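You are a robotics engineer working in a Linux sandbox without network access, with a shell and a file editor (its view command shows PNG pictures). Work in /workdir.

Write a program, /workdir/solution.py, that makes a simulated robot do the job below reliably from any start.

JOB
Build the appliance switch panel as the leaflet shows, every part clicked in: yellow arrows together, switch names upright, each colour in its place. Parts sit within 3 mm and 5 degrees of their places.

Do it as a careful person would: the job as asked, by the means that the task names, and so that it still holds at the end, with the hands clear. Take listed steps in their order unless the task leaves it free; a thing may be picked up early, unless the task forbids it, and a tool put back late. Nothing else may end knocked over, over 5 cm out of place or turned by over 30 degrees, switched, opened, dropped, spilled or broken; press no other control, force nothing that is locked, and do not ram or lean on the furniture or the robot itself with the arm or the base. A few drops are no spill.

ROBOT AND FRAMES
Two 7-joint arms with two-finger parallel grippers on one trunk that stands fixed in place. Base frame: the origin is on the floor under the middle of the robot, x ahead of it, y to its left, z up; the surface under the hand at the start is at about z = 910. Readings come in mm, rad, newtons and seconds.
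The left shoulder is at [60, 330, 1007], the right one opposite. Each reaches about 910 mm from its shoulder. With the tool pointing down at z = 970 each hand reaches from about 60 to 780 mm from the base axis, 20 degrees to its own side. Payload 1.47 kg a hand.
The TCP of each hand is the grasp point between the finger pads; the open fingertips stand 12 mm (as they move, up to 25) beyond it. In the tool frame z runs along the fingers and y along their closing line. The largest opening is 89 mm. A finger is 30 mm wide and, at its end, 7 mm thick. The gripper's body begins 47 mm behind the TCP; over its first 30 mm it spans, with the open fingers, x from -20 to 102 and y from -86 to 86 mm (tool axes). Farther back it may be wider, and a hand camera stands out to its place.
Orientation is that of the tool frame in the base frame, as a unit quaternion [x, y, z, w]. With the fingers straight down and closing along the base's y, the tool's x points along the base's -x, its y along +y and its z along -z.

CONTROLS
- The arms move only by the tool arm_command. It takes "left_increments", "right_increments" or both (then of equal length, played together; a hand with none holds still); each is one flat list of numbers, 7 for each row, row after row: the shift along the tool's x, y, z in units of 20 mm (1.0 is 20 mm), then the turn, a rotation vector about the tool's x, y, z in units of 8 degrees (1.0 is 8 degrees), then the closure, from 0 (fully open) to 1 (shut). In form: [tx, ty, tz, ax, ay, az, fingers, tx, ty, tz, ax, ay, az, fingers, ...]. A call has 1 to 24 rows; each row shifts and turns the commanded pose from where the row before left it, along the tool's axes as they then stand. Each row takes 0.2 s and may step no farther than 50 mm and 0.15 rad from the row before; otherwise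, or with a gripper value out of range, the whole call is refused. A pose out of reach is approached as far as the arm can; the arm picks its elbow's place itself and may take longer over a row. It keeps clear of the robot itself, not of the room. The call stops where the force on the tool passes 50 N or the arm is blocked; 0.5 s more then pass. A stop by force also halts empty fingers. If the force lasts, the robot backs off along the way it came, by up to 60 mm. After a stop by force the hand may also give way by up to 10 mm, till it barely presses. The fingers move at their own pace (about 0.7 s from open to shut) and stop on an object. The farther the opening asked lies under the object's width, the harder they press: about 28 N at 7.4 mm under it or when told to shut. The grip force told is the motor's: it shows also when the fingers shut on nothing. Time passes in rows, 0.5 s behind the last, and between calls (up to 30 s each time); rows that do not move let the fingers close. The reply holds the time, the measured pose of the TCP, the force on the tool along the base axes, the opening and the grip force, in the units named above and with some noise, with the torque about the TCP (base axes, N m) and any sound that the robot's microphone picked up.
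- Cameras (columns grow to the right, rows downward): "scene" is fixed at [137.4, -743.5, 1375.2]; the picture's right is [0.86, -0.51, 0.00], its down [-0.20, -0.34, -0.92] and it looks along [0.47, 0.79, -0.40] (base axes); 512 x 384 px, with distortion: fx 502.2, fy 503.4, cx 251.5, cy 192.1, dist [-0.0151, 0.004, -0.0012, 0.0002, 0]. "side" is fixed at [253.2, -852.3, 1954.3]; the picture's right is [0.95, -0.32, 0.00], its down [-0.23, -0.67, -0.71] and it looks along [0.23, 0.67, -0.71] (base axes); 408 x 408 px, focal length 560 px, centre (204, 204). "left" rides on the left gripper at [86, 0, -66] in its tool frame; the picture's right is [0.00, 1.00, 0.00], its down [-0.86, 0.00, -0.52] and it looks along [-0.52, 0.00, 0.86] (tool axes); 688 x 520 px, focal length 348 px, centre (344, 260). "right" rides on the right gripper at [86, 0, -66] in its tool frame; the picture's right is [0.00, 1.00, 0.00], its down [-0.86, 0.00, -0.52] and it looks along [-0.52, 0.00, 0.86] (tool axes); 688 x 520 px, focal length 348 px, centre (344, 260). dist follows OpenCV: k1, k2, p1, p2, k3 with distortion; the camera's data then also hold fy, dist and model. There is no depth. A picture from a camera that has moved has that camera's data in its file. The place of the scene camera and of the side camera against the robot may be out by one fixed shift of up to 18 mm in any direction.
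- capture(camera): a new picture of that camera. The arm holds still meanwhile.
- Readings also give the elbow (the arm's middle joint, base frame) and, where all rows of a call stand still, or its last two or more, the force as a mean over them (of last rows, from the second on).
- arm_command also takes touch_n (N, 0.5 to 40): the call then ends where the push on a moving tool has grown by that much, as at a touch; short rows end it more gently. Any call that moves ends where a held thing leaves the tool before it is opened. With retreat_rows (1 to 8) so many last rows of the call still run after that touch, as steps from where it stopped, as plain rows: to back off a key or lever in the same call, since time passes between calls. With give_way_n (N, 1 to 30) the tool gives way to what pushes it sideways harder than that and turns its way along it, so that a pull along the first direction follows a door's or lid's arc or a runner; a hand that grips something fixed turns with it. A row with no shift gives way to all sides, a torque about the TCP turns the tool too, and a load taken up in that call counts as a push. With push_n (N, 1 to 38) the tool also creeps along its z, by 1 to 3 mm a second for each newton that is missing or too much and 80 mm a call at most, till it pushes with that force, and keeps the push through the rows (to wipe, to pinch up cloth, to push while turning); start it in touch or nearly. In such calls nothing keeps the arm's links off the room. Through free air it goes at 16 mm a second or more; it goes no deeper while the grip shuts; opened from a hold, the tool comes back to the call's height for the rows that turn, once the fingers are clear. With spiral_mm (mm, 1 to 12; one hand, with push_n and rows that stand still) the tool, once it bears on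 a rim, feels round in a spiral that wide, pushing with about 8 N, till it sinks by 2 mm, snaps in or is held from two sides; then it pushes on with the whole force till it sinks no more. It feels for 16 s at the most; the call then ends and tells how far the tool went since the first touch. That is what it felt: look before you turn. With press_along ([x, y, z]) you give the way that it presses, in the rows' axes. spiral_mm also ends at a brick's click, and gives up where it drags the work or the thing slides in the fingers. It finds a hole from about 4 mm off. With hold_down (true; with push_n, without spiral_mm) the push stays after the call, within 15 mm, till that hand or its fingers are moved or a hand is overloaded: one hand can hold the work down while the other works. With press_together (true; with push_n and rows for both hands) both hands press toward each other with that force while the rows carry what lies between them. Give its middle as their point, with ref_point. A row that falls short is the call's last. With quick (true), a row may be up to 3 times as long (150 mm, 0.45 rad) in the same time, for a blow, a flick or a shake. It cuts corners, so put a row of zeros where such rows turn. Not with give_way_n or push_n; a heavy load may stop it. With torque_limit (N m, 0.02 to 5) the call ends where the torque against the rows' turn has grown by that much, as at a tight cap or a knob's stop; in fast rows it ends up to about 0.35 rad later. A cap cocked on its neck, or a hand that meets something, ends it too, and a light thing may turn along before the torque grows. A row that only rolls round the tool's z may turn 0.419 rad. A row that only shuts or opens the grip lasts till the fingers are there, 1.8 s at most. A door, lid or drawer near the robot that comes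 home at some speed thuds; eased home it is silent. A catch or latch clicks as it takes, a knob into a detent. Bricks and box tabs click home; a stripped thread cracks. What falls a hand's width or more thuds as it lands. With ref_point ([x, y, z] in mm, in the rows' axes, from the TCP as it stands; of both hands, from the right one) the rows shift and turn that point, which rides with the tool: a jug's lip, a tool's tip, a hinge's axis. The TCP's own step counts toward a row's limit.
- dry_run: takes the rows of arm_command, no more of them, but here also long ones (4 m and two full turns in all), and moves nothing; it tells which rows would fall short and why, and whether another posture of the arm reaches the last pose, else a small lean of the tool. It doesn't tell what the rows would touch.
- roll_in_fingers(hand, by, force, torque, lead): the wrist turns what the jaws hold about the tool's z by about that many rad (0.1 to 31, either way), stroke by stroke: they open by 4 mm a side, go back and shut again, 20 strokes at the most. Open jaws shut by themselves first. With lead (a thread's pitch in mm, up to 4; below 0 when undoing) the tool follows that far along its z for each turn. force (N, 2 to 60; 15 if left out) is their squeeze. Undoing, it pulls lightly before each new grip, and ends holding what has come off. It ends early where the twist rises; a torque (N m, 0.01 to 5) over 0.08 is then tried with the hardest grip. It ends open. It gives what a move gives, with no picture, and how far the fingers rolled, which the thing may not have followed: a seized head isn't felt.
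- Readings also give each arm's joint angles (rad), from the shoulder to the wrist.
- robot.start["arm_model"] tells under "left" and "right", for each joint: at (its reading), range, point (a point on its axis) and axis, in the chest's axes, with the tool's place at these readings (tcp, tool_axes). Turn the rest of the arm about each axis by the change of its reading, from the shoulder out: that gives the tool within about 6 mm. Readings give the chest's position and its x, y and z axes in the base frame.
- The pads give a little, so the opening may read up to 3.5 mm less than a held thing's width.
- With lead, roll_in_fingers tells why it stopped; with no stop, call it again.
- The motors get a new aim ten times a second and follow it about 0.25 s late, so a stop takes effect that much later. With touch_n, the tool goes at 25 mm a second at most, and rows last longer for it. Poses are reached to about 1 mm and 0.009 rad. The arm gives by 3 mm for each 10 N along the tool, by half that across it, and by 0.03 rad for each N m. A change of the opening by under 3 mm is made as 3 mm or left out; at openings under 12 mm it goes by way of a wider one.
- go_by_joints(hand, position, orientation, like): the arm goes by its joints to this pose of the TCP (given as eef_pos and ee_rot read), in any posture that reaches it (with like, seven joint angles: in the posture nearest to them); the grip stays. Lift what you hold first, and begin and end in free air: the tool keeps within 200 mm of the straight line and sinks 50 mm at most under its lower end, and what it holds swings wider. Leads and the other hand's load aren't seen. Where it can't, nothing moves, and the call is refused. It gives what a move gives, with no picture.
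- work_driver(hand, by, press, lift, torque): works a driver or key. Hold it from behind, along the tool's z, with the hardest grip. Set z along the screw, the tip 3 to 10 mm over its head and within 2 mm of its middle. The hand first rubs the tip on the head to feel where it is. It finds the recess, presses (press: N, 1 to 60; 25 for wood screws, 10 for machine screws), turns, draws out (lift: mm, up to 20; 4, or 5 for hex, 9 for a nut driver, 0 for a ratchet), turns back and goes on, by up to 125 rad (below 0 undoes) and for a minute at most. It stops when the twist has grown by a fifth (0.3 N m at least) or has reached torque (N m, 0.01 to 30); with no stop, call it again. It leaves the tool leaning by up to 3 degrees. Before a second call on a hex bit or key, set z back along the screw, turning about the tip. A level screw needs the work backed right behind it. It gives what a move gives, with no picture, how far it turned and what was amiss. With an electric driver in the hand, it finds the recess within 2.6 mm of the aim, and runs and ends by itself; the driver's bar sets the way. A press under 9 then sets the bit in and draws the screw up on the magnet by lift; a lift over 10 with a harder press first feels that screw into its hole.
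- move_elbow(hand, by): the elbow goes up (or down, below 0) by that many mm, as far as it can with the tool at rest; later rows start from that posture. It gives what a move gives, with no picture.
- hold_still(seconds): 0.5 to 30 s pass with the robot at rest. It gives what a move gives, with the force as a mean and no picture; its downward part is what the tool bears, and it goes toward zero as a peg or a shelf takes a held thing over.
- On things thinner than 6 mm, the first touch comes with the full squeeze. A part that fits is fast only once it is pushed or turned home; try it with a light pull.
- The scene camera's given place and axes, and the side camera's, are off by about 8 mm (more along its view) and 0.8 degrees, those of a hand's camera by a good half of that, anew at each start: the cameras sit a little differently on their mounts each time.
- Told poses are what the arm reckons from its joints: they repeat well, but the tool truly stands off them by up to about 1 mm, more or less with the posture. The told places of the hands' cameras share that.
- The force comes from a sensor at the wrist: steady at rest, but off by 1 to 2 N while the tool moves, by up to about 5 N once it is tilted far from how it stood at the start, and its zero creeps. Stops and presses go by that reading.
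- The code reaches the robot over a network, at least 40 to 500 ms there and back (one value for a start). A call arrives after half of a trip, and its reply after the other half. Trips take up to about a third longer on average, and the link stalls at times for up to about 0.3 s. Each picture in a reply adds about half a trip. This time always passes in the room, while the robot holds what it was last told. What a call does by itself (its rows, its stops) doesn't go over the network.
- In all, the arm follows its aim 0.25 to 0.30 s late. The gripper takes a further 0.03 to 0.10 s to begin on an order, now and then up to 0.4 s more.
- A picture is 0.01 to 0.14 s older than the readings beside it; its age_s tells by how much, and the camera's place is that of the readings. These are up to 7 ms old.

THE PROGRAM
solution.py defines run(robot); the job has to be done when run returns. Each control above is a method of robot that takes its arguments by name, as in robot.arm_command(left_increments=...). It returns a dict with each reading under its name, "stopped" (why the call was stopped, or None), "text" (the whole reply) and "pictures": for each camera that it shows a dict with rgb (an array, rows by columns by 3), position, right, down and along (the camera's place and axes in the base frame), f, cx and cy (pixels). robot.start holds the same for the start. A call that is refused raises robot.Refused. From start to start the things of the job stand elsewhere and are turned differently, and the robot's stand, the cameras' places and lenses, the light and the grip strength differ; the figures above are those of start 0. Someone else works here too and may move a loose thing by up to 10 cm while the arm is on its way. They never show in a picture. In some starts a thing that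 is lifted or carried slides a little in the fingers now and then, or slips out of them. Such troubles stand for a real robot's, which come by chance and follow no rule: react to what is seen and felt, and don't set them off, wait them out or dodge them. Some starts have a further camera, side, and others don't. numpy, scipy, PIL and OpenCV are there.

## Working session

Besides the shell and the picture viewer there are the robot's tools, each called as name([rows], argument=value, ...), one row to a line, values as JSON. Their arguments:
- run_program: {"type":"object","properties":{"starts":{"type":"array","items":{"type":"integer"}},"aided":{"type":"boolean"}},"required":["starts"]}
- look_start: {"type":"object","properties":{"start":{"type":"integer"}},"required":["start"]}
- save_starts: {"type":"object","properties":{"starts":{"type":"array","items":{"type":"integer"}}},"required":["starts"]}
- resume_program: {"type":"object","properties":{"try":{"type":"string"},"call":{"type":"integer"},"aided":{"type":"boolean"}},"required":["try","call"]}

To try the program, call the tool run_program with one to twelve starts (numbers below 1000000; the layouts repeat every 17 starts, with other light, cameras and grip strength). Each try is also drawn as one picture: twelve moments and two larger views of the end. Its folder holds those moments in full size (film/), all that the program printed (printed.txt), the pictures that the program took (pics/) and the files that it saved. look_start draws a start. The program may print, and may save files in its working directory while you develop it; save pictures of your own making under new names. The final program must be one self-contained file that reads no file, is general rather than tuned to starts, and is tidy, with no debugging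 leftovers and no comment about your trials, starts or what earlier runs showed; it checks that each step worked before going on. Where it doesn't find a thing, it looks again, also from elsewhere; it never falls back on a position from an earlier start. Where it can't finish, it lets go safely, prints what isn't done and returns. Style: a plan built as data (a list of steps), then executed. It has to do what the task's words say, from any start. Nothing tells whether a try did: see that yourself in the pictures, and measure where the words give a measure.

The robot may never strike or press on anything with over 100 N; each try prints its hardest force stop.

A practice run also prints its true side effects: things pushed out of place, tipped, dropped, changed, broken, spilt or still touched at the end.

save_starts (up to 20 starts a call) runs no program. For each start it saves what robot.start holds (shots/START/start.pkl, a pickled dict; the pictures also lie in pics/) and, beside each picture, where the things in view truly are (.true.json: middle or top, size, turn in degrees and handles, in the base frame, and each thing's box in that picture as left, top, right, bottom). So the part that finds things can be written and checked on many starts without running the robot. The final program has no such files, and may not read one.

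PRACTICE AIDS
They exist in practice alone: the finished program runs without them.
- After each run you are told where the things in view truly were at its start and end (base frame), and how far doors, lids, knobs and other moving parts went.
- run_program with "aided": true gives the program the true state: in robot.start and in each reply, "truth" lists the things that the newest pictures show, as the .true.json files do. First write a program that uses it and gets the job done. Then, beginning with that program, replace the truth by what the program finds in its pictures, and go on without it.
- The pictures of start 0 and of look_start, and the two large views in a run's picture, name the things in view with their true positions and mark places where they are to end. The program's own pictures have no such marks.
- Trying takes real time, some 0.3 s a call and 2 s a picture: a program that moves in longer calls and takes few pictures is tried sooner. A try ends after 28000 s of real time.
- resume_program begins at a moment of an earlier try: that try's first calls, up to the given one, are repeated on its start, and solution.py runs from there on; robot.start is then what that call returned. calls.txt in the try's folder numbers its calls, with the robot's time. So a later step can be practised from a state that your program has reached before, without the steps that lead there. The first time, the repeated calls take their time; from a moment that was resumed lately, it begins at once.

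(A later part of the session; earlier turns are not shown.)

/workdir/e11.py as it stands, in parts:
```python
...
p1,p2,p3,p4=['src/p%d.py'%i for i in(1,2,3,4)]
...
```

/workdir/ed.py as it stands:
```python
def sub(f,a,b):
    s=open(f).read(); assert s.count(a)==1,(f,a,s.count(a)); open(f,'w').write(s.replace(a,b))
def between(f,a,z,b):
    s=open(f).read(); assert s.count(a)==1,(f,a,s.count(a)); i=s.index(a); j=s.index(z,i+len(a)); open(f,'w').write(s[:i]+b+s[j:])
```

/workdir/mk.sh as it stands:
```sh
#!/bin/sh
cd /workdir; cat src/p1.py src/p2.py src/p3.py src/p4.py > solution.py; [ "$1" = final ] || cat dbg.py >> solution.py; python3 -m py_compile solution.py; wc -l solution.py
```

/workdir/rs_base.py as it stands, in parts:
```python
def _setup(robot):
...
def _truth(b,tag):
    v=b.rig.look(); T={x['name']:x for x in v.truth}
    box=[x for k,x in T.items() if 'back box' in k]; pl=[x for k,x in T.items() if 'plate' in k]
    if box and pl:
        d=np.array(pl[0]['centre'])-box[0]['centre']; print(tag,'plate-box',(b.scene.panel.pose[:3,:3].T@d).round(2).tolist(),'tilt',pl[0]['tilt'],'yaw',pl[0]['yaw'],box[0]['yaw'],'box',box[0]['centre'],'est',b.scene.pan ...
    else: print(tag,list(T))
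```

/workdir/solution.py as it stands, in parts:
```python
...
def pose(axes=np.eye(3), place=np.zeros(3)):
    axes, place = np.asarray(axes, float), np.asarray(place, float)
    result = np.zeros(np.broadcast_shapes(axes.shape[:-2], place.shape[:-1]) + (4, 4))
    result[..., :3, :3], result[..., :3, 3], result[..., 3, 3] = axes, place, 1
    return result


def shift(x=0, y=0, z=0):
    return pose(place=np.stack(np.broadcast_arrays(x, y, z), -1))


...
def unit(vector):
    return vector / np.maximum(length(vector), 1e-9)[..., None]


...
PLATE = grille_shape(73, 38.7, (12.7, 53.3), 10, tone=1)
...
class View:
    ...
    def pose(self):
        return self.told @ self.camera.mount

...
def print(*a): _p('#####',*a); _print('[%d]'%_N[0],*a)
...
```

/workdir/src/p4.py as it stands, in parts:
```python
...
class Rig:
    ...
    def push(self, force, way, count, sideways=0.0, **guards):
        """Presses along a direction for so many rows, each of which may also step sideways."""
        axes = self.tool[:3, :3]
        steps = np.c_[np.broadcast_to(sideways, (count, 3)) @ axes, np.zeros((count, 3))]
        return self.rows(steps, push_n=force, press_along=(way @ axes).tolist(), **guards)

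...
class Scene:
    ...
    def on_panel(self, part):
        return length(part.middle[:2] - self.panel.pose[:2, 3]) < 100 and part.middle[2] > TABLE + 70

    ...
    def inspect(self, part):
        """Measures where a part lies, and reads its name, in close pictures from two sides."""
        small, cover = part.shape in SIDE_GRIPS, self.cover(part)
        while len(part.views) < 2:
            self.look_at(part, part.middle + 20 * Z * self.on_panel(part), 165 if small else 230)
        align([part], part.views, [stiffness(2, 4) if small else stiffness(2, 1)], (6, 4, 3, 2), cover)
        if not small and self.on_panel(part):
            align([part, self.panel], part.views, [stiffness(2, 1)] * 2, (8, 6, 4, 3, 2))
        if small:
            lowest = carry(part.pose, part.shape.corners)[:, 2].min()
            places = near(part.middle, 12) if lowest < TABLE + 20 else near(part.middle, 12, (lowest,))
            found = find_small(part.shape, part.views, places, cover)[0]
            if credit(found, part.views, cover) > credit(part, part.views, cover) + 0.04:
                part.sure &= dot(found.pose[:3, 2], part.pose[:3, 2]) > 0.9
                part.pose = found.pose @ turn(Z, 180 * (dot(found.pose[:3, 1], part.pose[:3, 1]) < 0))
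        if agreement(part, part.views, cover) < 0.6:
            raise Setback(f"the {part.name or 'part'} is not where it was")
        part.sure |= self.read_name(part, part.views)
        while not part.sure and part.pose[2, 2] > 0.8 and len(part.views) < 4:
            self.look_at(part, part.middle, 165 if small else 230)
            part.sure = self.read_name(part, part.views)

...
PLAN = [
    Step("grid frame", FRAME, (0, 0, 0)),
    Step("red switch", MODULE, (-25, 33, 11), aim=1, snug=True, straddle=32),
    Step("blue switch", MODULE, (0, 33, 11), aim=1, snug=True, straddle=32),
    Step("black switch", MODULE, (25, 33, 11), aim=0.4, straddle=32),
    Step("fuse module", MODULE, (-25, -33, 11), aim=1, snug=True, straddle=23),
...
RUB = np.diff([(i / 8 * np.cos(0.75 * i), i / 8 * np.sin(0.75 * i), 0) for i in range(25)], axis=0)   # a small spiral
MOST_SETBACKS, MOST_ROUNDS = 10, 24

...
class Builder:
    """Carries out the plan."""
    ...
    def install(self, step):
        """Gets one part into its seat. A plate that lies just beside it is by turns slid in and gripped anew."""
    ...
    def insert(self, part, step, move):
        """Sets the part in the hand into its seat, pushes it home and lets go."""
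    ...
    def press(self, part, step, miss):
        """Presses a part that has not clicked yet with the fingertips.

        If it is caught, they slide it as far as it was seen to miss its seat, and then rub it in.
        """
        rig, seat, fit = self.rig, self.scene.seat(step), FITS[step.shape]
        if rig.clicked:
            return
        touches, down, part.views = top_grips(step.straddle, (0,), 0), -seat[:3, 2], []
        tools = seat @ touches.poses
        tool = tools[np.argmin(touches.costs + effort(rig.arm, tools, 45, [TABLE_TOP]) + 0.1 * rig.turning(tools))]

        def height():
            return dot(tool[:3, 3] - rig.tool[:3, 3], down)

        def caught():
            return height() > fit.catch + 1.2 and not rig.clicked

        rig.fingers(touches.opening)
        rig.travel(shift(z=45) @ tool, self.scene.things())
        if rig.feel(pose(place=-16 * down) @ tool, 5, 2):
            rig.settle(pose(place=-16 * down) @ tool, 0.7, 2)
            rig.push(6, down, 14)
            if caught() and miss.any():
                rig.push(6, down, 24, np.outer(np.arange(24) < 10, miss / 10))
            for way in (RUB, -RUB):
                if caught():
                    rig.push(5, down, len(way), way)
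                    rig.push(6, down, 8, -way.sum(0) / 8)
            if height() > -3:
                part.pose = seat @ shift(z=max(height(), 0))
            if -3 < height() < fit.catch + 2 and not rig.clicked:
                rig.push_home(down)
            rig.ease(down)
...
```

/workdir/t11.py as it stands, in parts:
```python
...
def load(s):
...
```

```bash
cd /workdir; sed -n '16,200p' runs/033_start104/dbg.txt | cut -c1-190
```

```text
  37 inspect face plate
  40     c12 r go_   [ 535.7  -32.4 1160.5] F [-0.5  0.7 -0.5] o 32.7   dq 0.02
  42     c13 r arm 2  [ 535.9  -31.3 1160.6] F [-0.4  0.6 -0.1] o 88.8   
  43     c14 PIC 2
  46     c15 r go_   [ 535.4 -144.2 1161. ] F [-0.2  1.   0.1] o 88.8   dq 0.04
  47     c16 PIC 3
  47   -> face plate True  [ 558.9  -85.  1018.6] z [0.0, -0.0, 1.0] agr [93.8 85.4] TRUE face plate d[-1.1  0.  -1.4] tilt 0/0 yaw 172.7/-7.0
  47 ##### press 1 [ 2.4 -3.4 -0. ]
  48     c17 PIC 4
  48 ##### skipped plate-box [1.84, -3.78, 58.99] tilt 0 yaw -7.0 174.0 box [561.0, -89.0, 961.0] est [ 561.2  -88.4 1004.1]
  48 inspect face plate
  51     c18 r go_   [ 526.2  -81.2 1150. ] F [-0.5  1.  -0.6] o 88.8   dq 0.01
  53     c19 r go_   [ 539.7  -75.8 1173.5] F [-0.6  0.8 -0.8] o 88.8   dq 0.02
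  55     c20 PIC 5
  57     c21 r go_   [ 491.8  -20.  1134.2] F [-0.4  0.4 -0.4] o 88.8   dq 0.00
  58     c22 PIC 6
  58   -> face plate True  [ 559.3  -84.9 1019.3] z [-0.0, -0.0, 1.0] agr [95.8 99. ] TRUE face plate d[-0.7  0.1 -0.7] tilt 0/0 yaw 172.8/-7.0
  58 next_move face plate face plate
  59   MOVE face plate HOME right cost 2.5 w 26/42  tilt 0 -> -1 [ 561.3  -88.6 1014. ]
  59 pick face plate
  62     c23 r arm 2  [ 491.8  -19.9 1134.4] F [-0.6  0.6 -0.4] o 42.2   
  64     c24 r go_   [ 529.   -72.6 1099.5] F [-0.9  0.4 -0.3] o 42.2   dq 0.02
  67     c25 r go_   [ 559.1  -84.3 1089.7] F [-0.6  0.9 -0.2] o 42.2   dq 0.01
  68     c26 PIC 7
  68   align pick [ 0.1  0.8 -0.   0.1  0.1  0. ] agr 0.95 TRUE face plate d[-0.6  0.9 -0.7] tilt 0/0 yaw 172.8/-7.0
  69     c27 r arm 2  [ 559.8  -85.3 1080.1] F [-0.4  0.7 -0.4] o 42.2   
  71     c28 r arm 1  [ 558.9  -84.4 1079. ] F [-0.4  0.5 -0.8] o 42.2   
  76     c29 r arm 14 {'touch_n': 6} [ 559.1  -84.6 1044.7] F [-0.3  0.3 -0.2] o 42.2   
  81     c30 r arm 2  [ 559.   -84.4 1044.8] F [-0.4  0.4 -0.2] o 26.4   
  85     c31 r arm 4 {'touch_n': 6} [ 559.8  -83.6 1051.9] F [-0.4  0.5 -1.9] o 26.4   
  89     c32 r arm 4  [ 559.7  -84.2 1096.7] F [-0.5  0.6 -2.2] o 26.4   
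  89 insert face plate face plate
  92     c33 r go_   [ 561.6  -88.6 1069.8] F [-0.7  0.2 -1.6] o 26.4   dq 0.01
  93     c34 PIC 8
  93   hold [ 0.1 -0.4  0.8 -0.4 -0.7  0. ] agr 0.89 TRUE face plate d[-0.4  0.7 -1.4] tilt 1/1 yaw 173.6/-7.0
  94   panel [-0.2  0.4 -0.1 -0.  -0.1  0.2] agr 1.00 TRUE back box block d[-0.3  0.9  0.4] tilt 0/0 yaw 173.9/174.0
  96     c35 r arm 2  [ 559.2  -85.4 1053.1] F [-0.5  0.7 -2.3] o 26.4   
  98     c36 r arm 1  [ 559.7  -84.5 1053.7] F [-0.7  0.7 -2.1] o 26.4   
 101     c37 r arm 1  [ 559.2  -85.2 1054.2] F [-0.5  0.4 -2.2] o 26.4   
 111     c38 r arm 15 {'push_n': 5} [ 559.4  -85.2 1044.7] F [-1.1  0.1  3.5] o 26.4   
 117     c39 r arm 5 {'push_n': 1} [ 559.4  -85.2 1044.8] F [-0.4  0.9 -0.1] o 26.4   
 120     c40 r arm 2  [ 559.4  -85.3 1044.8] F [-0.7  0.6 -0.6] o 32.7   
 122     c41 r arm 3  [ 558.3  -84.7 1075.1] F [-0.7  0.6 -0.2] o 32.7   
 122 ##### press 2 [ 0. -0. -0.]
 123     c42 PIC 9
 123 ##### skipped plate-box [0.87, -3.99, 58.99] tilt 0 yaw -6.0 174.0 box [561.0, -89.0, 961.0] est [ 561.   -88.1 1003.9]
 123 inspect face plate
 126     c43 r go_   [ 538.5  -75.  1173.5] F [-0.4  0.7 -0.1] o 32.7   dq 0.03
 128     c44 r arm 2  [ 538.7  -75.  1173.2] F [-0.3  0.5 -0.3] o 88.8   
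 129     c45 PIC 10
 131     c46 r go_   [ 517.8  -93.5 1155.6] F [-0.5  0.5 -0.4] o 88.8   dq 0.01
 133     c47 r go_   [ 510.6 -150.3 1149.6] F [-0.3  0.7 -0.3] o 88.8   dq 0.06
 133     c48 PIC 11
 134   -> face plate True  [ 560.2  -84.8 1019.3] z [0.0, 0.0, 1.0] agr [81.2 93.8] TRUE face plate d[-0.8  0.2 -0.7] tilt 0/0 yaw 174.3/-6.0
 134 ##### press 3 [ 0.9 -3.6 -0. ]
 134 press face plate face plate
 135     c49 r arm 2  [ 510.5 -149.9 1149.5] F [-0.3  0.3 -0.4] o 0.0   
 139     c50 r go_   [ 560.7  -88.2 1083.6] F [-0.5  0.2 -0.4] o 0.0   dq 0.01
 143     c51 r arm 12 {'touch_n': 5} [ 561.7  -88.2 1054.5] F [-0.3  0.5 -0.1] o 0.0   
 144     c52 r arm 1  [ 561.6  -88.4 1054.1] F [-1.   0.7 -0.5] o 0.0   
 154     c53 r arm 14 {'push_n': 6} [ 561.7  -88.1 1049.1] F [-2.2 -0.5  5.6] o 0.0   
 175     c54 r arm 24 {'push_n': 6} [ 561.6  -89.4 1049.3] F [0.  4.9 5.9] o 0.0   
 195     c55 r arm 24 {'push_n': 5} [ 561.5  -92.  1039.7] F [-4.4  2.2  6. ] o 0.0   
 201     c56 r arm 8 {'push_n': 6} [ 561.5  -91.8 1039.7] F [-1.9  0.9  5.9] o 0.0   
 205     c57 r arm 5 {'push_n': 8} [ 561.4  -91.7 1039.7] F [-0.8  0.2  8.4] o 0.0   
 210     c58 r arm 5 {'push_n': 13} [ 561.4  -91.5 1039.6] F [-1.7 -0.3 12.4] o 0.0   
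 215     c59 r arm 5 {'push_n': 18} [ 561.3  -91.2 1039.2] F [-3.3 -1.5 18.2] o 0.0   
 220     c60 r arm 5 {'push_n': 22} [ 561.2  -91.3 1038.8] F [-2.8 -0.7 21.5] o 0.0   
 225     c61 r arm 5 {'push_n': 26} [ 560.9  -91.3 1038.5] F [-2.  -1.9 26.1] o 0.0  ['heard: snap'] 
 230     c62 r arm 5 {'push_n': 1} [ 559.8  -92.  1038.7] F [0.7 1.7 1.9] o 0.0   
 233     c63 r arm 3  [ 559.8  -92.2 1072.5] F [-0.5  0.3 -0.8] o 0.0   
 234     c64 PIC 12
 234 ##### pressed plate-box [0.15, -0.29, 48.0] tilt 0 yaw -6.0 174.0 box [562.0, -89.0, 961.0] est [ 561.   -88.3 1004.2]
 234 ##### The face plate is clicked in.
 234 ##### undone 3
```

```bash
cd /workdir && cat > e43.py <<'EOF'
from ed import *
f='src/p4.py'
sub(f,"rig.push(6, down, 24, np.outer(np.arange(24) < 10, miss / 10))","rig.push(5, down, 24, np.outer(np.arange(24) < 12, (miss + SLACK * unit(miss)) / 12))")
sub(f,"for way in (RUB, -RUB):","for way in (RUB, -1.8 * RUB):")
sub(f,"MOST_SETBACKS, MOST_ROUNDS = 10, 24","SLACK = 2.5   # how far the arm gives before a part under the fingertips begins to slide\nMOST_SETBACKS, MOST_ROUNDS = 10, 24")
EOF
python3 e43.py; cat > rs3.py <<'EOF'
def _run(robot):
    b,plate,move=_setup(robot); step=PLAN[7]
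    ta=Builder.take_aim; n=[0]
    def aim(self,seat):
        ta(self,seat); n[0]+=1
        if n[0]<=1: self.rig.load.pose=self.rig.load.pose@shift(*_BIAS)
    Builder.take_aim=aim
    b.insert(plate,step,move); _truth(b,'released')
    pr=Builder.press
    def press(self,part,step,miss):
        print('press',miss); pr(self,part,step,miss); _truth(b,'pressed')
    Builder.press=press
    b.press(plate,step,np.zeros(3))
    if not b.rig.clicked: b.install(step)
EOF
./mk.sh; cat st104.py rs_base.py rs3.py >> solution.py; echo '_BIAS=(1,-2.2)' >> solution.py; python3 -m py_compile solution.py
```

```text
1885 solution.py
```

resume_program(try="031_start104", call=643, aided=true)

```text
start 104: the program ran to its end; ended at 1339 s after 42 calls; force stops 0; side effects: none; picture: runs/034_start104/film.png
truly, at the start (base frame, mm): back box block middle [563.0, -89.0, 961.0], turned 174.0 degrees; grid frame middle [537.0, 141.0, 935.0], turned -88.0 degrees; red switch module middle [722.0, 179.0, 929.0], turned 2.0 degrees; blue switch module middle [721.0, -110.0, 931.0], turned 95.0 degrees; black switch module middle [676.0, 122.0, 931.0], turned 15.0 degrees; fuse module middle [682.0, -219.0, 937.0], turned -88.0 degrees; fuse module middle [666.0, -267.0, 931.0], turned 16.0 degrees; fuse module middle [741.0, -342.0, 929.0], turned 2.0 degrees; face plate middle [554.0, -284.0, 938.0], turned -88.0 degrees; brown fuse carrier middle [626.0, 334.0, 917.0], turned 71.0 degrees; black fuse carrier middle [655.0, 380.0, 917.0], turned 2.0 degrees; red fuse carrier middle [646.0, 244.0, 926.0], turned -57.0 degrees; switch parts board middle [585.0, -68.0, 921.0], turned -88.0 degrees
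truly, at the end (base frame, mm): back box block middle [562.0, -89.0, 961.0], turned 174.0 degrees; grid frame middle [562.0, -89.0, 1002.0], turned 174.0 degrees; red switch module middle [583.0, -124.0, 998.0], turned 174.0 degrees; blue switch module middle [558.0, -122.0, 998.0], turned 174.0 degrees; black switch module middle [533.0, -119.0, 998.0], turned 174.0 degrees; fuse module middle [590.0, -59.0, 997.0], turned -6.0 degrees; fuse module middle [565.0, -56.0, 997.0], turned -6.0 degrees; fuse module middle [541.0, -53.0, 997.0], turned -6.0 degrees; face plate middle [562.0, -89.0, 1009.0], turned -6.0 degrees; brown fuse carrier middle [626.0, 334.0, 917.0], turned 71.0 degrees; black fuse carrier middle [655.0, 380.0, 917.0], turned 2.0 degrees; red fuse carrier middle [647.0, 244.0, 926.0], turned -57.0 degrees; switch parts board middle [586.0, -67.0, 921.0], turned -88.0 degrees; switch leaflet middle [897.0, -101.0, 1043.0], turned -93.0 degrees
[9] released plate-box [-0.58, -2.75, 59.02] tilt 0 yaw -6.0 174.0 box [561.0, -89.0, 961.0] est [ 561.3  -87.9 1003.9]
[9] press [0. 0. 0.]
[20] pressed plate-box [0.52, -3.64, 59.02] tilt 0 yaw -6.0 174.0 box [562.0, -89.0, 961.0] est [ 561.3  -87.9 1003.9]
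[25] press [ 1. -3. -0.]
[42] pressed plate-box [0.09, 0.05, 48.0] tilt 0 yaw -6.0 174.0 box [562.0, -89.0, 961.0] est [ 561.1  -88.1 1003.6]
[42] The face plate is clicked in.
MB 147 cpu 2 calls [42, 6] real 253
```

```bash
cd /workdir; sed -n '14,200p' runs/034_start104/dbg.txt | cut -c1-170
```

```text
  35 ##### press [0. 0. 0.]
  35 press face plate face plate
  37     c10 r arm 2  [ 561.1  -85.5 1070.3] F [-0.5  0.3 -0.7] o 0.0   
  39     c11 r go_   [ 561.2  -87.6 1083.2] F [-0.4  0.3  0.1] o 0.0   dq 0.05
  43     c12 r arm 12 {'touch_n': 5} [ 561.1  -87.8 1054. ] F [-0.4  0.3 -0.4] o 0.0   
  56     c13 r arm 14 {'push_n': 6} [ 561.   -87.4 1049.4] F [-1.6 -0.4  5.7] o 0.0   
  78     c14 r arm 24 {'push_n': 5} [ 562.2  -88.9 1049.3] F [-2.6  0.9  5.1] o 0.0   
  90     c15 r arm 8 {'push_n': 6} [ 562.2  -88.6 1049.3] F [-0.8 -2.5  5.5] o 0.0   
 115     c16 r arm 24 {'push_n': 5} [ 560.   -83.8 1049.3] F [3.1 0.8 4.9] o 0.0   
 124     c17 r arm 8 {'push_n': 6} [ 560.   -84.1 1049.3] F [-3.5  3.6  6.9] o 0.0   
 131     c18 r arm 5 {'push_n': 1} [ 561.6  -87.8 1049.4] F [-0.8  0.8  0.3] o 0.0   
 136     c19 r arm 3  [ 560.8  -87.6 1083.7] F [-0.4  0.5 -0.4] o 0.0   
 137     c20 PIC 2
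 137 ##### pressed plate-box [0.52, -3.64, 59.02] tilt 0 yaw -6.0 174.0 box [562.0, -89.0, 961.0] est [ 561.3  -87.9 1003.9]
 137 inspect face plate
 141     c21 r go_   [ 535.7  -31.3 1160.6] F [-0.7  0.1 -0.6] o 0.0   dq 0.01
 143     c22 r arm 2  [ 535.8  -31.4 1160.5] F [-0.6  0.4 -0.7] o 88.8   
 144     c23 PIC 3
 147     c24 r go_   [ 536.  -144.4 1161.2] F [-0.7  0.4 -0.6] o 88.8   dq 0.04
 147     c25 PIC 4
 148   -> face plate True  [ 560.1  -85.1 1018.7] z [-0.0, -0.0, 1.0] agr [99.  89.6] TRUE face plate d[-1.9 -0.1 -1.3] tilt 0/0 yaw 173.7/-6.0
 148 ##### press [ 1. -3. -0.]
 148 press face plate face plate
 150     c26 r arm 2  [ 536.1 -144.3 1161.2] F [-0.6  0.3 -0.5] o 0.0   
 153     c27 r go_   [ 561.7  -88.8 1083.2] F [-0.8  0.6 -0.4] o 0.0   dq 0.01
 157     c28 r arm 12 {'touch_n': 5} [ 561.2  -87.  1052.7] F [-0.3  0.8 -0.8] o 0.0   
 159     c29 r arm 1  [ 561.1  -87.1 1052.7] F [-0.4  0.8 -0.8] o 0.0   
 160     c30 r arm 1  [ 561.3  -88.1 1054.2] F [-0.5  0.6 -0.4] o 0.0   
 173     c31 r arm 14 {'push_n': 6} [ 561.5  -87.8 1049.4] F [-2.1 -0.3  5.4] o 0.0   
 199     c32 r arm 24 {'push_n': 5} [ 562.2  -90.2 1049.4] F [-1.9  3.   5. ] o 0.0   
 221     c33 r arm 24 {'push_n': 5} [ 563.4  -92.8 1039.7] F [-3.7  2.3  5.4] o 0.0   
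 227     c34 r arm 8 {'push_n': 6} [ 563.4  -92.4 1039.7] F [-1.9 -0.3  5.5] o 0.0   
 232     c35 r arm 5 {'push_n': 8} [ 562.9  -92.2 1039.7] F [-0.1  0.1  8. ] o 0.0   
 236     c36 r arm 5 {'push_n': 13} [ 563.   -92.2 1039.6] F [-2.3 -0.6 13.6] o 0.0   
 241     c37 r arm 5 {'push_n': 18} [ 562.9  -92.1 1039.5] F [-2.2 -1.6 17.7] o 0.0   
 245     c38 r arm 5 {'push_n': 22} [ 563.   -92.1 1039. ] F [-1.9 -1.1 21.3] o 0.0   
 248     c39 r arm 5 {'push_n': 26} [ 562.7  -92.5 1038.4] F [-2.5 -1.6 26.1] o 0.0  ['heard: snap'] 
 251     c40 r arm 5 {'push_n': 1} [ 560.9  -93.3 1038.5] F [-0.2  0.5  1.3] o 0.0   
 253     c41 r arm 3  [ 561.   -93.6 1073.1] F [-0.4  0.6 -0.9] o 0.0   
 253     c42 PIC 5
 253 ##### pressed plate-box [0.09, 0.05, 48.0] tilt 0 yaw -6.0 174.0 box [562.0, -89.0, 961.0] est [ 561.1  -88.1 1003.6]
 253 ##### The face plate is clicked in.
```

```bash
cd /workdir && export OMP_NUM_THREADS=1 OPENBLAS_NUM_THREADS=1 && cat > e44.py <<'EOF'
from ed import *
f='src/p4.py'
sub(f,"SLACK = 2.5 ","SLACK = 3.5 ")
sub(f,"        tools = seat @ touches.poses\n","        tools = pose(place=-miss) @ seat @ touches.poses\n")
sub(f,"if not small and self.on_panel(part):","if part.shape is PLATE and self.on_panel(part):")
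EOF
python3 e44.py; ./mk.sh final; awk 'length>120' solution.py | wc -l; python3 -m pyflakes solution.py 2>&1 | head; diff -r src src_v6; cp -r src src_v7; md5sum solution.py
```

```text
1770 solution.py
0
python3.13: No module named pyflakes
diff -r src/p3.py src_v6/p3.py
259c259
< HOME_GRIPS = {FRAME: top_grips(32.6, (15, 10, 3.8), 14), PLATE: top_grips(26.2, (8.5, 4.5), 16),
---
> HOME_GRIPS = {FRAME: top_grips(32.6, (15, 10, 3.8), 14), PLATE: top_grips(26.2, (8.5,), 16),
diff -r src/p4.py src_v6/p4.py
267a268,269
>         if agreement(panel, views) < 0.6:
>             raise Setback("the box is not seen clearly")
269,270c271,272
<             for height in (TABLE + 24, TABLE + 12, TABLE + 40, panel.pose[2, 3] + 10, panel.pose[2, 3] + 21):
<                 if agreement(sheet, views) < 0.7:
---
>             for height in (TABLE + 24, TABLE + 12, TABLE + 40, panel.pose[2, 3] + 12):
>                 if agreement(sheet, views, [panel]) < 0.7:
273c275
<                     sheet.pose = max(sheet, trial, key=lambda one: agreement(one, views)).pose
---
>                     sheet.pose = max(sheet, trial, key=lambda one: agreement(one, views, [panel])).pose
275,279c277
<         sheets = [sheet for sheet in sheets if agreement(sheet, views) > 0.55]
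<         align([panel], views, [stiffness(5, 3)], (8, 6, 4, 3, 3), sheets)
<         if agreement(panel, views, sheets) < 0.6:
<             raise Setback("the box is not seen clearly")
<         return panel, sheets
---
>         return panel, [sheet for sheet in sheets if agreement(sheet, views, [panel]) > 0.55]
356,357d353
<         if part.shape is PLATE and self.on_panel(part):
<             align([part, self.panel], part.views, [stiffness(2, 1)] * 2, (8, 6, 4, 3, 2))
473d468
< SLACK = 3.5   # how far the arm gives before a part under the fingertips begins to slide
514,515c509,510
<         """Gets one part into its seat. A plate that lies just beside it is by turns slid in and gripped anew."""
<         rig, scene, sliding = self.rig, self.scene, False
---
>         """Brings one part to its seat, by way of the table if it has to be gripped anew."""
>         rig, scene = self.rig, self.scene
523,524c518,519
<             miss = (scene.seat(step) - part.pose)[:3, 3] * (1, 1, 0)
<             rig.clicked, sliding = False, step.shape is PLATE and length(miss) < 8 and not sliding
---
>             part, move, homing = self.next_move(part, step)
>             rig.clicked = False
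526,527c521,528
<                 if sliding or self.bring(part, step):
<                     self.press(part, step, miss * sliding)
---
>                 if not self.pick(part, move):
>                     rig.clicked |= length(part.pose[:3, 3] - scene.seat(step)[:3, 3]) < 3
>                     self.press(part, step)
>                 elif homing:
>                     self.insert(part, step, move)
>                     self.press(part, step)
>                 else:
>                     self.set_down(part, move.target)
535,546d535
<     def bring(self, part, step):
<         """Makes the next move for a part, to its seat or by way of the table; tells whether it is at its seat."""
<         part, move, homing = self.next_move(part, step)
<         if not self.pick(part, move):
<             self.rig.clicked |= length(part.pose[:3, 3] - self.scene.seat(step)[:3, 3]) < 3
<             return True
<         if homing:
<             self.insert(part, step, move)
<         else:
<             self.set_down(part, move.target)
<         return homing
< 
742,746c731,732
<     def press(self, part, step, miss):
<         """Presses a part that has not clicked yet with the fingertips.
< 
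<         If it is caught, they slide it as far as it was seen to miss its seat, and then rub it in.
<         """
---
>     def press(self, part, step):
>         """Presses a part that has not clicked yet with the fingertips, and rubs it in if it is caught."""
750,751c736,737
<         touches, down, part.views = top_grips(step.straddle, (0,), 0), -seat[:3, 2], []
<         tools = pose(place=-miss) @ seat @ touches.poses
---
>         touches, down = top_grips(step.straddle, (0,), 0), -seat[:3, 2]
>         tools = seat @ touches.poses
757,759d742
<         def caught():
<             return height() > fit.catch + 1.2 and not rig.clicked
< 
765,768c748,749
<             if caught() and miss.any():
<                 rig.push(5, down, 24, np.outer(np.arange(24) < 12, (miss + SLACK * unit(miss)) / 12))
<             for way in (RUB, -1.8 * RUB):
<                 if caught():
---
>             for way in (RUB, -RUB):
>                 if height() > fit.catch + 1.2 and not rig.clicked:
6c20feab148ef23b28f8734d9bb1c664  solution.py
```

```bash
cd /workdir && export OMP_NUM_THREADS=1 OPENBLAS_NUM_THREADS=1 && head -c 1500 t11.py; timeout 200 python3 t11.py 2 2>&1 | tail -15
```

```text
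import time,sys,pickle
exec(''.join(open(f'src/p{i}.py').read() for i in(1,2,3,4)))
np.set_printoptions(precision=1,suppress=True,linewidth=200)
class Fake:
    class Refused(Exception): pass
    def __init__(s,n):
        s.start=dict(pickle.load(open(f'shots/{n}/start.pkl','rb'))); s.n=0
    def go_by_joints(s,hand,position,like,orientation):
        s.n+=1; return {'text':'','stopped':None,hand+'_eef_pos':position,hand+'_ee_rot':orientation,hand+'_joint angles':like}
def put(rig,T):
    a,c=rig.arm.postures(T[None]); assert np.isfinite(c[0]); h=rig.arm.name
    rig.readings={**rig.readings,**rig.robot.go_by_joints(h,T[:3,3],a[0],Rotation.from_matrix(T[:3,:3]).as_quat())}
def fingers(rig,o): rig.readings={**rig.readings,rig.arm.name+'_opening':o}
class FV:
    def __init__(s,T): s.pose=T@LENS
Rig.fingers=fingers; Rig.look=lambda r:FV(r.tool)
def load(s):
    b=Builder(Fake(s)); sc=b.scene; rig=b.rig
    sc.interpret=lambda *a:0
    globals()['learn_wood']=lambda *a:0
    sc.survey(False)
    th,sc.spots=pickle.load(open(f'v/scene{s}.pkl','rb')); th=[Thing([FRAME,PLATE,MODULE,CARRIER,BOX,BOARD,LEAFLET][i],p,n) for i,p,n in th]
    if s==1:
        t=[t for t in th if t.name=='brown fuse carrier'][0]; t.pose=shift(619,281,943.8)@turn(Z,169)
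    sc.panel,sc.fixtures,sc.loose=th[0],th[1:3],th[3:]; sc.spots=level_spots(th[1])
    return b,sc,rig
def sim(s):
    t0=time.time(); b,sc,rig=load(s); out=[]
    def insp(p):
        while len(p.views)<2: sc.look_at(p,p.middle,165 if p.2 t38 274 grif: | reds: lL(43>53 c2.0)@536,156 lU(52>-38 c1.4)@526,140 | blus: rL3(16>15 c1.2)@570,-499 rU(52>-38 c1.5)@584,-487 | blas: lU(53>-38 c1.3)@556,141 | fusm: | fusm: rU(-30>60 c2.2)@584,-487 | fusm: rL(19>38 c1.2)@553,159 lU(52>-38 c1.3)@556,141 | facp: | brof: lU(53>-30 c3.5)@556,141 | blaf: lU(64>-15 c2.7)@556,141 | redf: lU(56>-30 c3.5)@556,141
```

run_program(starts=[108,109,110,111,112,113,114,115], aided=false)

```text
start 108: the program ran to its end; ended at 1966 s after 1067 calls; force stops 1, the hardest at 50 N; side effects: none; picture: runs/035_start108/film.png
truly, at the start (base frame, mm): back box block middle [536.0, 68.0, 961.0], turned -175.0 degrees; grid frame middle [556.0, 260.0, 935.0], turned -90.0 degrees; red switch module middle [718.0, 301.0, 931.0], turned -26.0 degrees; blue switch module middle [729.0, -52.0, 931.0], turned 67.0 degrees; black switch module middle [746.0, 210.0, 928.0], turned 0.0 degrees; fuse module middle [662.0, -91.0, 931.0], turned -162.0 degrees; fuse module middle [661.0, -150.0, 931.0], turned 171.0 degrees; fuse module middle [710.0, -195.0, 931.0], turned 136.0 degrees; face plate middle [556.0, -165.0, 938.0], turned -90.0 degrees; brown fuse carrier middle [678.0, 366.0, 926.0], turned -161.0 degrees; black fuse carrier middle [500.0, 436.0, 917.0], turned 168.0 degrees; red fuse carrier middle [600.0, 428.0, 917.0], turned -154.0 degrees
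truly, at the end (base frame, mm): back box block middle [536.0, 60.0, 961.0], turned -175.0 degrees; grid frame middle [536.0, 60.0, 1002.0], turned -174.0 degrees; red switch module middle [565.0, 30.0, 998.0], turned -174.0 degrees; blue switch module middle [540.0, 27.0, 998.0], turned -174.0 degrees; black switch module middle [515.0, 25.0, 998.0], turned -174.0 degrees; fuse module middle [558.0, 95.0, 997.0], turned -174.0 degrees; fuse module middle [533.0, 93.0, 997.0], turned 6.0 degrees; fuse module middle [508.0, 90.0, 997.0], turned 6.0 degrees; face plate middle [536.0, 60.0, 1009.0], turned 6.0 degrees; brown fuse carrier middle [558.0, 95.0, 1014.0], turned 7.0 degrees; black fuse carrier middle [533.0, 93.0, 1014.0], turned 5.0 degrees; red fuse carrier middle [508.0, 90.0, 1014.0], turned 5.0 degrees
The grid frame is clicked in.
The red switch is clicked in.
The blue switch is clicked in.
Setback: the black switch is not where it was.
The black switch is clicked in.
The fuse module is clicked in.
The fuse module is clicked in.
The fuse module is clicked in.
The face plate is clicked in.
The brown fuse carrier is clicked in.
The black fuse carrier is clicked in.
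Setback: the fingers did not close on the part.
The red fuse carrier is clicked in.
The panel is built.

start 109: the program ran to its end; ended at 1239 s after 714 calls; force stops 0; side effects: none; picture: runs/035_start109/film.png
truly, at the start (base frame, mm): back box block middle [590.0, -19.0, 961.0], turned 166.0 degrees; grid frame middle [543.0, 205.0, 935.0], turned -91.0 degrees; red switch module middle [545.0, 396.0, 922.0], turned 143.0 degrees; blue switch module middle [735.0, 162.0, 927.0], turned -1.0 degrees; black switch module middle [673.0, 202.0, 939.0], turned -91.0 degrees; fuse module middle [664.0, -163.0, 937.0], turned -91.0 degrees; fuse module middle [720.0, -221.0, 928.0], turned -1.0 degrees; fuse module middle [548.0, -328.0, 931.0], turned -177.0 degrees; face plate middle [532.0, -220.0, 938.0], turned -91.0 degrees; brown fuse carrier middle [698.0, 320.0, 926.0], turned 96.0 degrees; black fuse carrier middle [672.0, 398.0, 917.0], turned -87.0 degrees; red fuse carrier middle [576.0, 301.0, 926.0], turned 8.0 degrees; switch parts board middle [578.0, -6.0, 921.0], turned -91.0 degrees
truly, at the end (base frame, mm): back box block middle [593.0, -10.0, 961.0], turned 166.0 degrees; grid frame middle [593.0, -10.0, 1002.0], turned 166.0 degrees; red switch module middle [609.0, -48.0, 998.0], turned 166.0 degrees; blue switch module middle [585.0, -42.0, 998.0], turned 167.0 degrees; black switch module middle [560.0, -36.0, 998.0], turned 167.0 degrees; fuse module middle [625.0, 16.0, 997.0], turned 166.0 degrees; fuse module middle [600.0, 22.0, 997.0], turned 166.0 degrees; fuse module middle [576.0, 28.0, 997.0], turned 166.0 degrees; face plate middle [593.0, -10.0, 1009.0], turned -13.0 degrees; brown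 fuse carrier middle [625.0, 16.0, 1014.0], turned -13.0 degrees; black fuse carrier middle [601.0, 23.0, 1014.0], turned -13.0 degrees; red fuse carrier middle [576.0, 28.0, 1014.0], turned -16.0 degrees
The grid frame is clicked in.
The red switch is clicked in.
The blue switch is clicked in.
The black switch is clicked in.
The fuse module is clicked in.
The fuse module is clicked in.
The fuse module is clicked in.
The face plate is clicked in.
The brown fuse carrier is clicked in.
The black fuse carrier is clicked in.
The red fuse carrier is clicked in.
The panel is built.

start 110: the program ran to its end; ended at 6618 s after 3798 calls; force stops 0; side effects: none; picture: runs/035_start110/film.png
truly, at the start (base frame, mm): back box block middle [598.0, -30.0, 961.0], turned -70.0 degrees; grid frame middle [520.0, 178.0, 935.0], turned -86.0 degrees; red switch module middle [688.0, 391.0, 922.0], turned -120.0 degrees; blue switch module middle [654.0, 126.0, 939.0], turned -86.0 degrees; black switch module middle [650.0, 186.0, 939.0], turned -86.0 degrees; fuse module middle [674.0, -178.0, 937.0], turned -86.0 degrees; fuse module middle [737.0, -220.0, 928.0], turned 4.0 degrees; fuse module middle [565.0, -355.0, 931.0], turned -106.0 degrees; face plate middle [548.0, -246.0, 938.0], turned -86.0 degrees; brown fuse carrier middle [590.0, 391.0, 917.0], turned 179.0 degrees; black fuse carrier middle [517.0, 397.0, 917.0], turned 100.0 degrees; red fuse carrier middle [520.0, 428.0, 917.0], turned -134.0 degrees; switch parts board middle [574.0, -29.0, 921.0], turned -86.0 degrees
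truly, at the end (base frame, mm): back box block middle [598.0, -30.0, 961.0], turned -70.0 degrees; grid frame middle [598.0, -30.0, 1002.0], turned -70.0 degrees; red switch module middle [580.0, -448.0, 922.0], turned -61.0 degrees; blue switch module middle [654.0, 126.0, 939.0], turned -86.0 degrees; black switch module middle [650.0, 186.0, 939.0], turned -86.0 degrees; fuse module middle [674.0, -178.0, 937.0], turned -86.0 degrees; fuse module middle [737.0, -220.0, 928.0], turned 4.0 degrees; fuse module middle [510.0, 177.0, 937.0], turned 180.0 degrees; face plate middle [548.0, -246.0, 938.0], turned -86.0 degrees; brown fuse carrier middle [590.0, 391.0, 917.0], turned 179.0 degrees; black fuse carrier middle [517.0, 397.0, 917.0], turned 100.0 degrees; red fuse carrier middle [520.0, 428.0, 917.0], turned -134.0 degrees
The grid frame is clicked in.
Setback: the red switch does not go in.
Setback: the red switch does not go in.
Setback: the red switch does not go in.
Setback: the red switch does not go in.
Setback: the red switch does not go in.
Setback: the red switch does not go in.
Setback: the red switch does not go in.
Setback: the red switch does not go in.
Setback: the red switch does not go in.
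Setback: the red switch does not go in.
Setback: the red switch does not go in.
Not done: red switch, blue switch, black switch, fuse module, fuse module, fuse module, face plate, brown fuse carrier, black fuse carrier, red fuse carrier.

start 111: the program ran to its end; ended at 1424 s after 826 calls; force stops 0; side effects: none; picture: runs/035_start111/film.png
truly, at the start (base frame, mm): back box block middle [515.0, -51.0, 961.0], turned 173.0 degrees; grid frame middle [561.0, 154.0, 935.0], turned -92.0 degrees; red switch module middle [711.0, 296.0, 931.0], turned 63.0 degrees; blue switch module middle [721.0, -110.0, 931.0], turned 152.0 degrees; black switch module middle [717.0, -49.0, 931.0], turned -104.0 degrees; fuse module middle [699.0, -212.0, 931.0], turned 161.0 degrees; fuse module middle [653.0, -156.0, 931.0], turned 92.0 degrees; fuse module middle [737.0, -344.0, 927.0], turned -2.0 degrees; face plate middle [549.0, -270.0, 938.0], turned -92.0 degrees; brown fuse carrier middle [549.0, 357.0, 917.0], turned -144.0 degrees; black fuse carrier middle [655.0, 200.0, 926.0], turned -176.0 degrees; red fuse carrier middle [627.0, 341.0, 917.0], turned -118.0 degrees; switch parts board middle [595.0, -57.0, 921.0], turned -92.0 degrees
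truly, at the end (base frame, mm): back box block middle [511.0, -51.0, 960.0], turned 177.0 degrees; grid frame middle [510.0, -51.0, 1001.0], turned 177.0 degrees; red switch module middle [534.0, -85.0, 998.0], turned 177.0 degrees; blue switch module middle [509.0, -83.0, 997.0], turned 177.0 degrees; black switch module middle [484.0, -82.0, 997.0], turned 177.0 degrees; fuse module middle [512.0, -18.0, 996.0], turned -3.0 degrees; fuse module middle [537.0, -19.0, 996.0], turned -4.0 degrees; fuse module middle [487.0, -16.0, 995.0], turned -3.0 degrees; face plate middle [510.0, -51.0, 1008.0], turned -4.0 degrees; brown fuse carrier middle [537.0, -19.0, 1013.0], turned -6.0 degrees; black fuse carrier middle [512.0, -18.0, 1013.0], turned -3.0 degrees; red fuse carrier middle [487.0, -16.0, 1012.0], turned -4.0 degrees
The grid frame is clicked in.
The red switch is clicked in.
The blue switch is clicked in.
The black switch is clicked in.
The fuse module is clicked in.
The fuse module is clicked in.
The fuse module is clicked in.
The face plate is clicked in.
The brown fuse carrier is clicked in.
The black fuse carrier is clicked in.
The red fuse carrier is clicked in.
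The panel is built.

start 112: the program ran to its end; ended at 3441 s after 1853 calls; force stops 0; side effects: none; picture: runs/035_start112/film.png
truly, at the start (base frame, mm): back box block middle [516.0, 15.0, 961.0], turned 0.0 degrees; grid frame middle [552.0, 202.0, 935.0], turned -97.0 degrees; red switch module middle [583.0, 423.0, 922.0], turned 17.0 degrees; blue switch module middle [716.0, 158.0, 931.0], turned 15.0 degrees; black switch module middle [689.0, 16.0, 931.0], turned 122.0 degrees; fuse module middle [683.0, -178.0, 931.0], turned 43.0 degrees; fuse module middle [686.0, 104.0, 931.0], turned 81.0 degrees; fuse module middle [596.0, -356.0, 931.0], turned 19.0 degrees; face plate middle [503.0, -220.0, 938.0], turned -97.0 degrees; brown fuse carrier middle [638.0, 358.0, 917.0], turned 82.0 degrees; black fuse carrier middle [624.0, 287.0, 926.0], turned 104.0 degrees; red fuse carrier middle [648.0, 427.0, 917.0], turned 103.0 degrees; switch parts board middle [568.0, -11.0, 921.0], turned -97.0 degrees
truly, at the end (base frame, mm): back box block middle [516.0, 16.0, 961.0], turned 0.0 degrees; grid frame middle [516.0, 16.0, 1002.0], turned 0.0 degrees; red switch module middle [597.0, 709.0, 930.0], turned -112.0 degrees; blue switch module middle [716.0, 158.0, 931.0], turned 15.0 degrees; black switch module middle [689.0, 16.0, 931.0], turned 122.0 degrees; fuse module middle [683.0, -178.0, 931.0], turned 43.0 degrees; fuse module middle [512.0, 205.0, 937.0], turned 179.0 degrees; fuse module middle [596.0, -356.0, 931.0], turned 19.0 degrees; face plate middle [503.0, -220.0, 938.0], turned -97.0 degrees; brown fuse carrier middle [635.0, 360.0, 917.0], turned 93.0 degrees; black fuse carrier middle [624.0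, 287.0, 926.0], turned 104.0 degrees; red fuse carrier middle [656.0, 380.0, 917.0], turned 57.0 degrees
The grid frame is clicked in.
Setback: the part slipped out of the fingers.
Setback: the part is not where it was.
Setback: the part slipped out of the fingers.
Setback: the red switch does not go in.
Setback: the part slipped out of the fingers.
Setback: the part slipped out of the fingers.
Setback: the red switch is not to be seen.
Setback: the red switch is not to be seen.
Setback: the red switch is not to be seen.
Setback: the red switch is not to be seen.
Setback: the red switch is not to be seen.
Not done: red switch, blue switch, black switch, fuse module, fuse module, fuse module, face plate, brown fuse carrier, black fuse carrier, red fuse carrier.

start 113: the program ran to its end; ended at 1772 s after 898 calls; force stops 0; side effects: none; picture: runs/035_start113/film.png
truly, at the start (base frame, mm): back box block middle [523.0, 66.0, 961.0], turned -84.0 degrees; grid frame middle [475.0, 272.0, 935.0], turned -84.0 degrees; red switch module middle [618.0, 409.0, 931.0], turned -56.0 degrees; blue switch module middle [650.0, 167.0, 931.0], turned -41.0 degrees; black switch module middle [652.0, 240.0, 931.0], turned -80.0 degrees; fuse module middle [659.0, 61.0, 931.0], turned 137.0 degrees; fuse module middle [675.0, -54.0, 931.0], turned -163.0 degrees; fuse module middle [599.0, -261.0, 931.0], turned 45.0 degrees; face plate middle [522.0, -150.0, 938.0], turned -84.0 degrees; brown fuse carrier middle [619.0, 523.0, 917.0], turned 179.0 degrees; black fuse carrier middle [513.0, 372.0, 926.0], turned -132.0 degrees; red fuse carrier middle [522.0, 483.0, 917.0], turned -39.0 degrees; switch parts board middle [538.0, 68.0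, 921.0], turned -84.0 degrees
truly, at the end (base frame, mm): back box block middle [524.0, 69.0, 961.0], turned -86.0 degrees; grid frame middle [524.0, 69.0, 1002.0], turned -86.0 degrees; red switch module middle [555.0, 96.0, 998.0], turned -86.0 degrees; blue switch module middle [557.0, 72.0, 998.0], turned -86.0 degrees; black switch module middle [559.0, 47.0, 998.0], turned -86.0 degrees; fuse module middle [491.0, 67.0, 997.0], turned 94.0 degrees; fuse module middle [493.0, 42.0, 997.0], turned 94.0 degrees; fuse module middle [490.0, 92.0, 997.0], turned 93.0 degrees; face plate middle [524.0, 69.0, 1009.0], turned 94.0 degrees; brown fuse carrier middle [490.0, 92.0, 1014.0], turned 93.0 degrees; black fuse carrier middle [492.0, 67.0, 1014.0], turned 95.0 degrees; red fuse carrier middle [493.0, 42.0, 1014.0], turned 97.0 degrees
The grid frame is clicked in.
The red switch is clicked in.
The blue switch is clicked in.
The black switch is clicked in.
The fuse module is clicked in.
The fuse module is clicked in.
The fuse module is clicked in.
The face plate is clicked in.
The brown fuse carrier is clicked in.
The black fuse carrier is clicked in.
Setback: the red fuse carrier is no longer there.
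The red fuse carrier is clicked in.
The panel is built.

start 114: the program ran to its end; ended at 2058 s after 1061 calls; force stops 0; side effects: none; picture: runs/035_start114/film.png
truly, at the start (base frame, mm): back box block middle [578.0, 46.0, 961.0], turned -87.0 degrees; grid frame middle [543.0, 254.0, 935.0], turned -87.0 degrees; red switch module middle [720.0, 422.0, 928.0], turned 57.0 degrees; blue switch module middle [708.0, 127.0, 931.0], turned -20.0 degrees; black switch module middle [695.0, 263.0, 931.0], turned 130.0 degrees; fuse module middle [670.0, -174.0, 931.0], turned 94.0 degrees; fuse module middle [730.0, -144.0, 931.0], turned 109.0 degrees; fuse module middle [712.0, -282.0, 931.0], turned -123.0 degrees; face plate middle [562.0, -170.0, 938.0], turned -87.0 degrees; brown fuse carrier middle [536.0, 423.0, 917.0], turned 76.0 degrees; black fuse carrier middle [542.0, 478.0, 917.0], turned 36.0 degrees; red fuse carrier middle [712.0, 341.0, 926.0], turned -66.0 degrees; switch parts board middle [593.0, 46.0, 921.0], turned -87.0 degrees
truly, at the end (base frame, mm): back box block middle [569.0, 44.0, 961.0], turned -88.0 degrees; grid frame middle [569.0, 44.0, 1002.0], turned -88.0 degrees; red switch module middle [601.0, 71.0, 998.0], turned -88.0 degrees; blue switch module middle [602.0, 46.0, 998.0], turned -88.0 degrees; black switch module middle [603.0, 21.0, 998.0], turned -88.0 degrees; fuse module middle [535.0, 68.0, 997.0], turned 92.0 degrees; fuse module middle [537.0, 18.0, 997.0], turned 92.0 degrees; fuse module middle [536.0, 43.0, 997.0], turned 92.0 degrees; face plate middle [569.0, 44.0, 1009.0], turned 92.0 degrees; brown fuse carrier middle [535.0, 68.0, 1014.0], turned 92.0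 degrees; black fuse carrier middle [537.0, 43.0, 1014.0], turned 92.0 degrees; red fuse carrier middle [537.0, 18.0, 1014.0], turned 94.0 degrees
The grid frame is clicked in.
Setback: the red switch is no longer there.
The red switch is clicked in.
The blue switch is clicked in.
The black switch is clicked in.
The fuse module is clicked in.
The fuse module is clicked in.
The fuse module is clicked in.
Setback: the face plate is not where it was.
The face plate is clicked in.
The brown fuse carrier is clicked in.
The black fuse carrier is clicked in.
The red fuse carrier is clicked in.
The panel is built.

start 115: the program ran to its end; ended at 1418 s after 818 calls; force stops 0; side effects: none; picture: runs/035_start115/film.png
truly, at the start (base frame, mm): back box block middle [581.0, 100.0, 961.0], turned -90.0 degrees; grid frame middle [556.0, 310.0, 935.0], turned -90.0 degrees; red switch module middle [742.0, 380.0, 929.0], turned 0.0 degrees; blue switch module middle [696.0, 244.0, 931.0], turned 5.0 degrees; black switch module middle [716.0, 92.0, 931.0], turned 164.0 degrees; fuse module middle [741.0, 32.0, 928.0], turned 0.0 degrees; fuse module middle [715.0, 169.0, 931.0], turned 132.0 degrees; fuse module middle [653.0, -272.0, 928.0], turned -90.0 degrees; face plate middle [556.0, -115.0, 938.0], turned -90.0 degrees; brown fuse carrier middle [722.0, 473.0, 917.0], turned -92.0 degrees; black fuse carrier middle [682.0, 428.0, 926.0], turned -94.0 degrees; red fuse carrier middle [573.0, 518.0, 917.0], turned -89.0 degrees; switch parts board middle [596.0, 100.0, 921.0], turned -90.0 degrees
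truly, at the end (base frame, mm): back box block middle [581.0, 105.0, 961.0], turned -89.0 degrees; grid frame middle [581.0, 105.0, 1002.0], turned -88.0 degrees; red switch module middle [613.0, 130.0, 998.0], turned -89.0 degrees; blue switch module middle [614.0, 105.0, 998.0], turned -89.0 degrees; black switch module middle [615.0, 80.0, 998.0], turned -89.0 degrees; fuse module middle [548.0, 104.0, 997.0], turned 91.0 degrees; fuse module middle [549.0, 79.0, 997.0], turned 91.0 degrees; fuse module middle [547.0, 129.0, 997.0], turned 91.0 degrees; face plate middle [581.0, 105.0, 1009.0], turned 91.0 degrees; brown fuse carrier middle [548.0, 129.0, 1014.0], turned -89.0 degrees; black fuse carrier middle [548.0, 104.0, 1014.0], turned 89.0 degrees; red fuse carrier middle [549.0, 79.0, 1014.0], turned 91.0 degrees
The grid frame is clicked in.
The red switch is clicked in.
The blue switch is clicked in.
The black switch is clicked in.
The fuse module is clicked in.
The fuse module is clicked in.
The fuse module is clicked in.
The face plate is clicked in.
The brown fuse carrier is clicked in.
The black fuse carrier is clicked in.
The red fuse carrier is clicked in.
The panel is built.
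```

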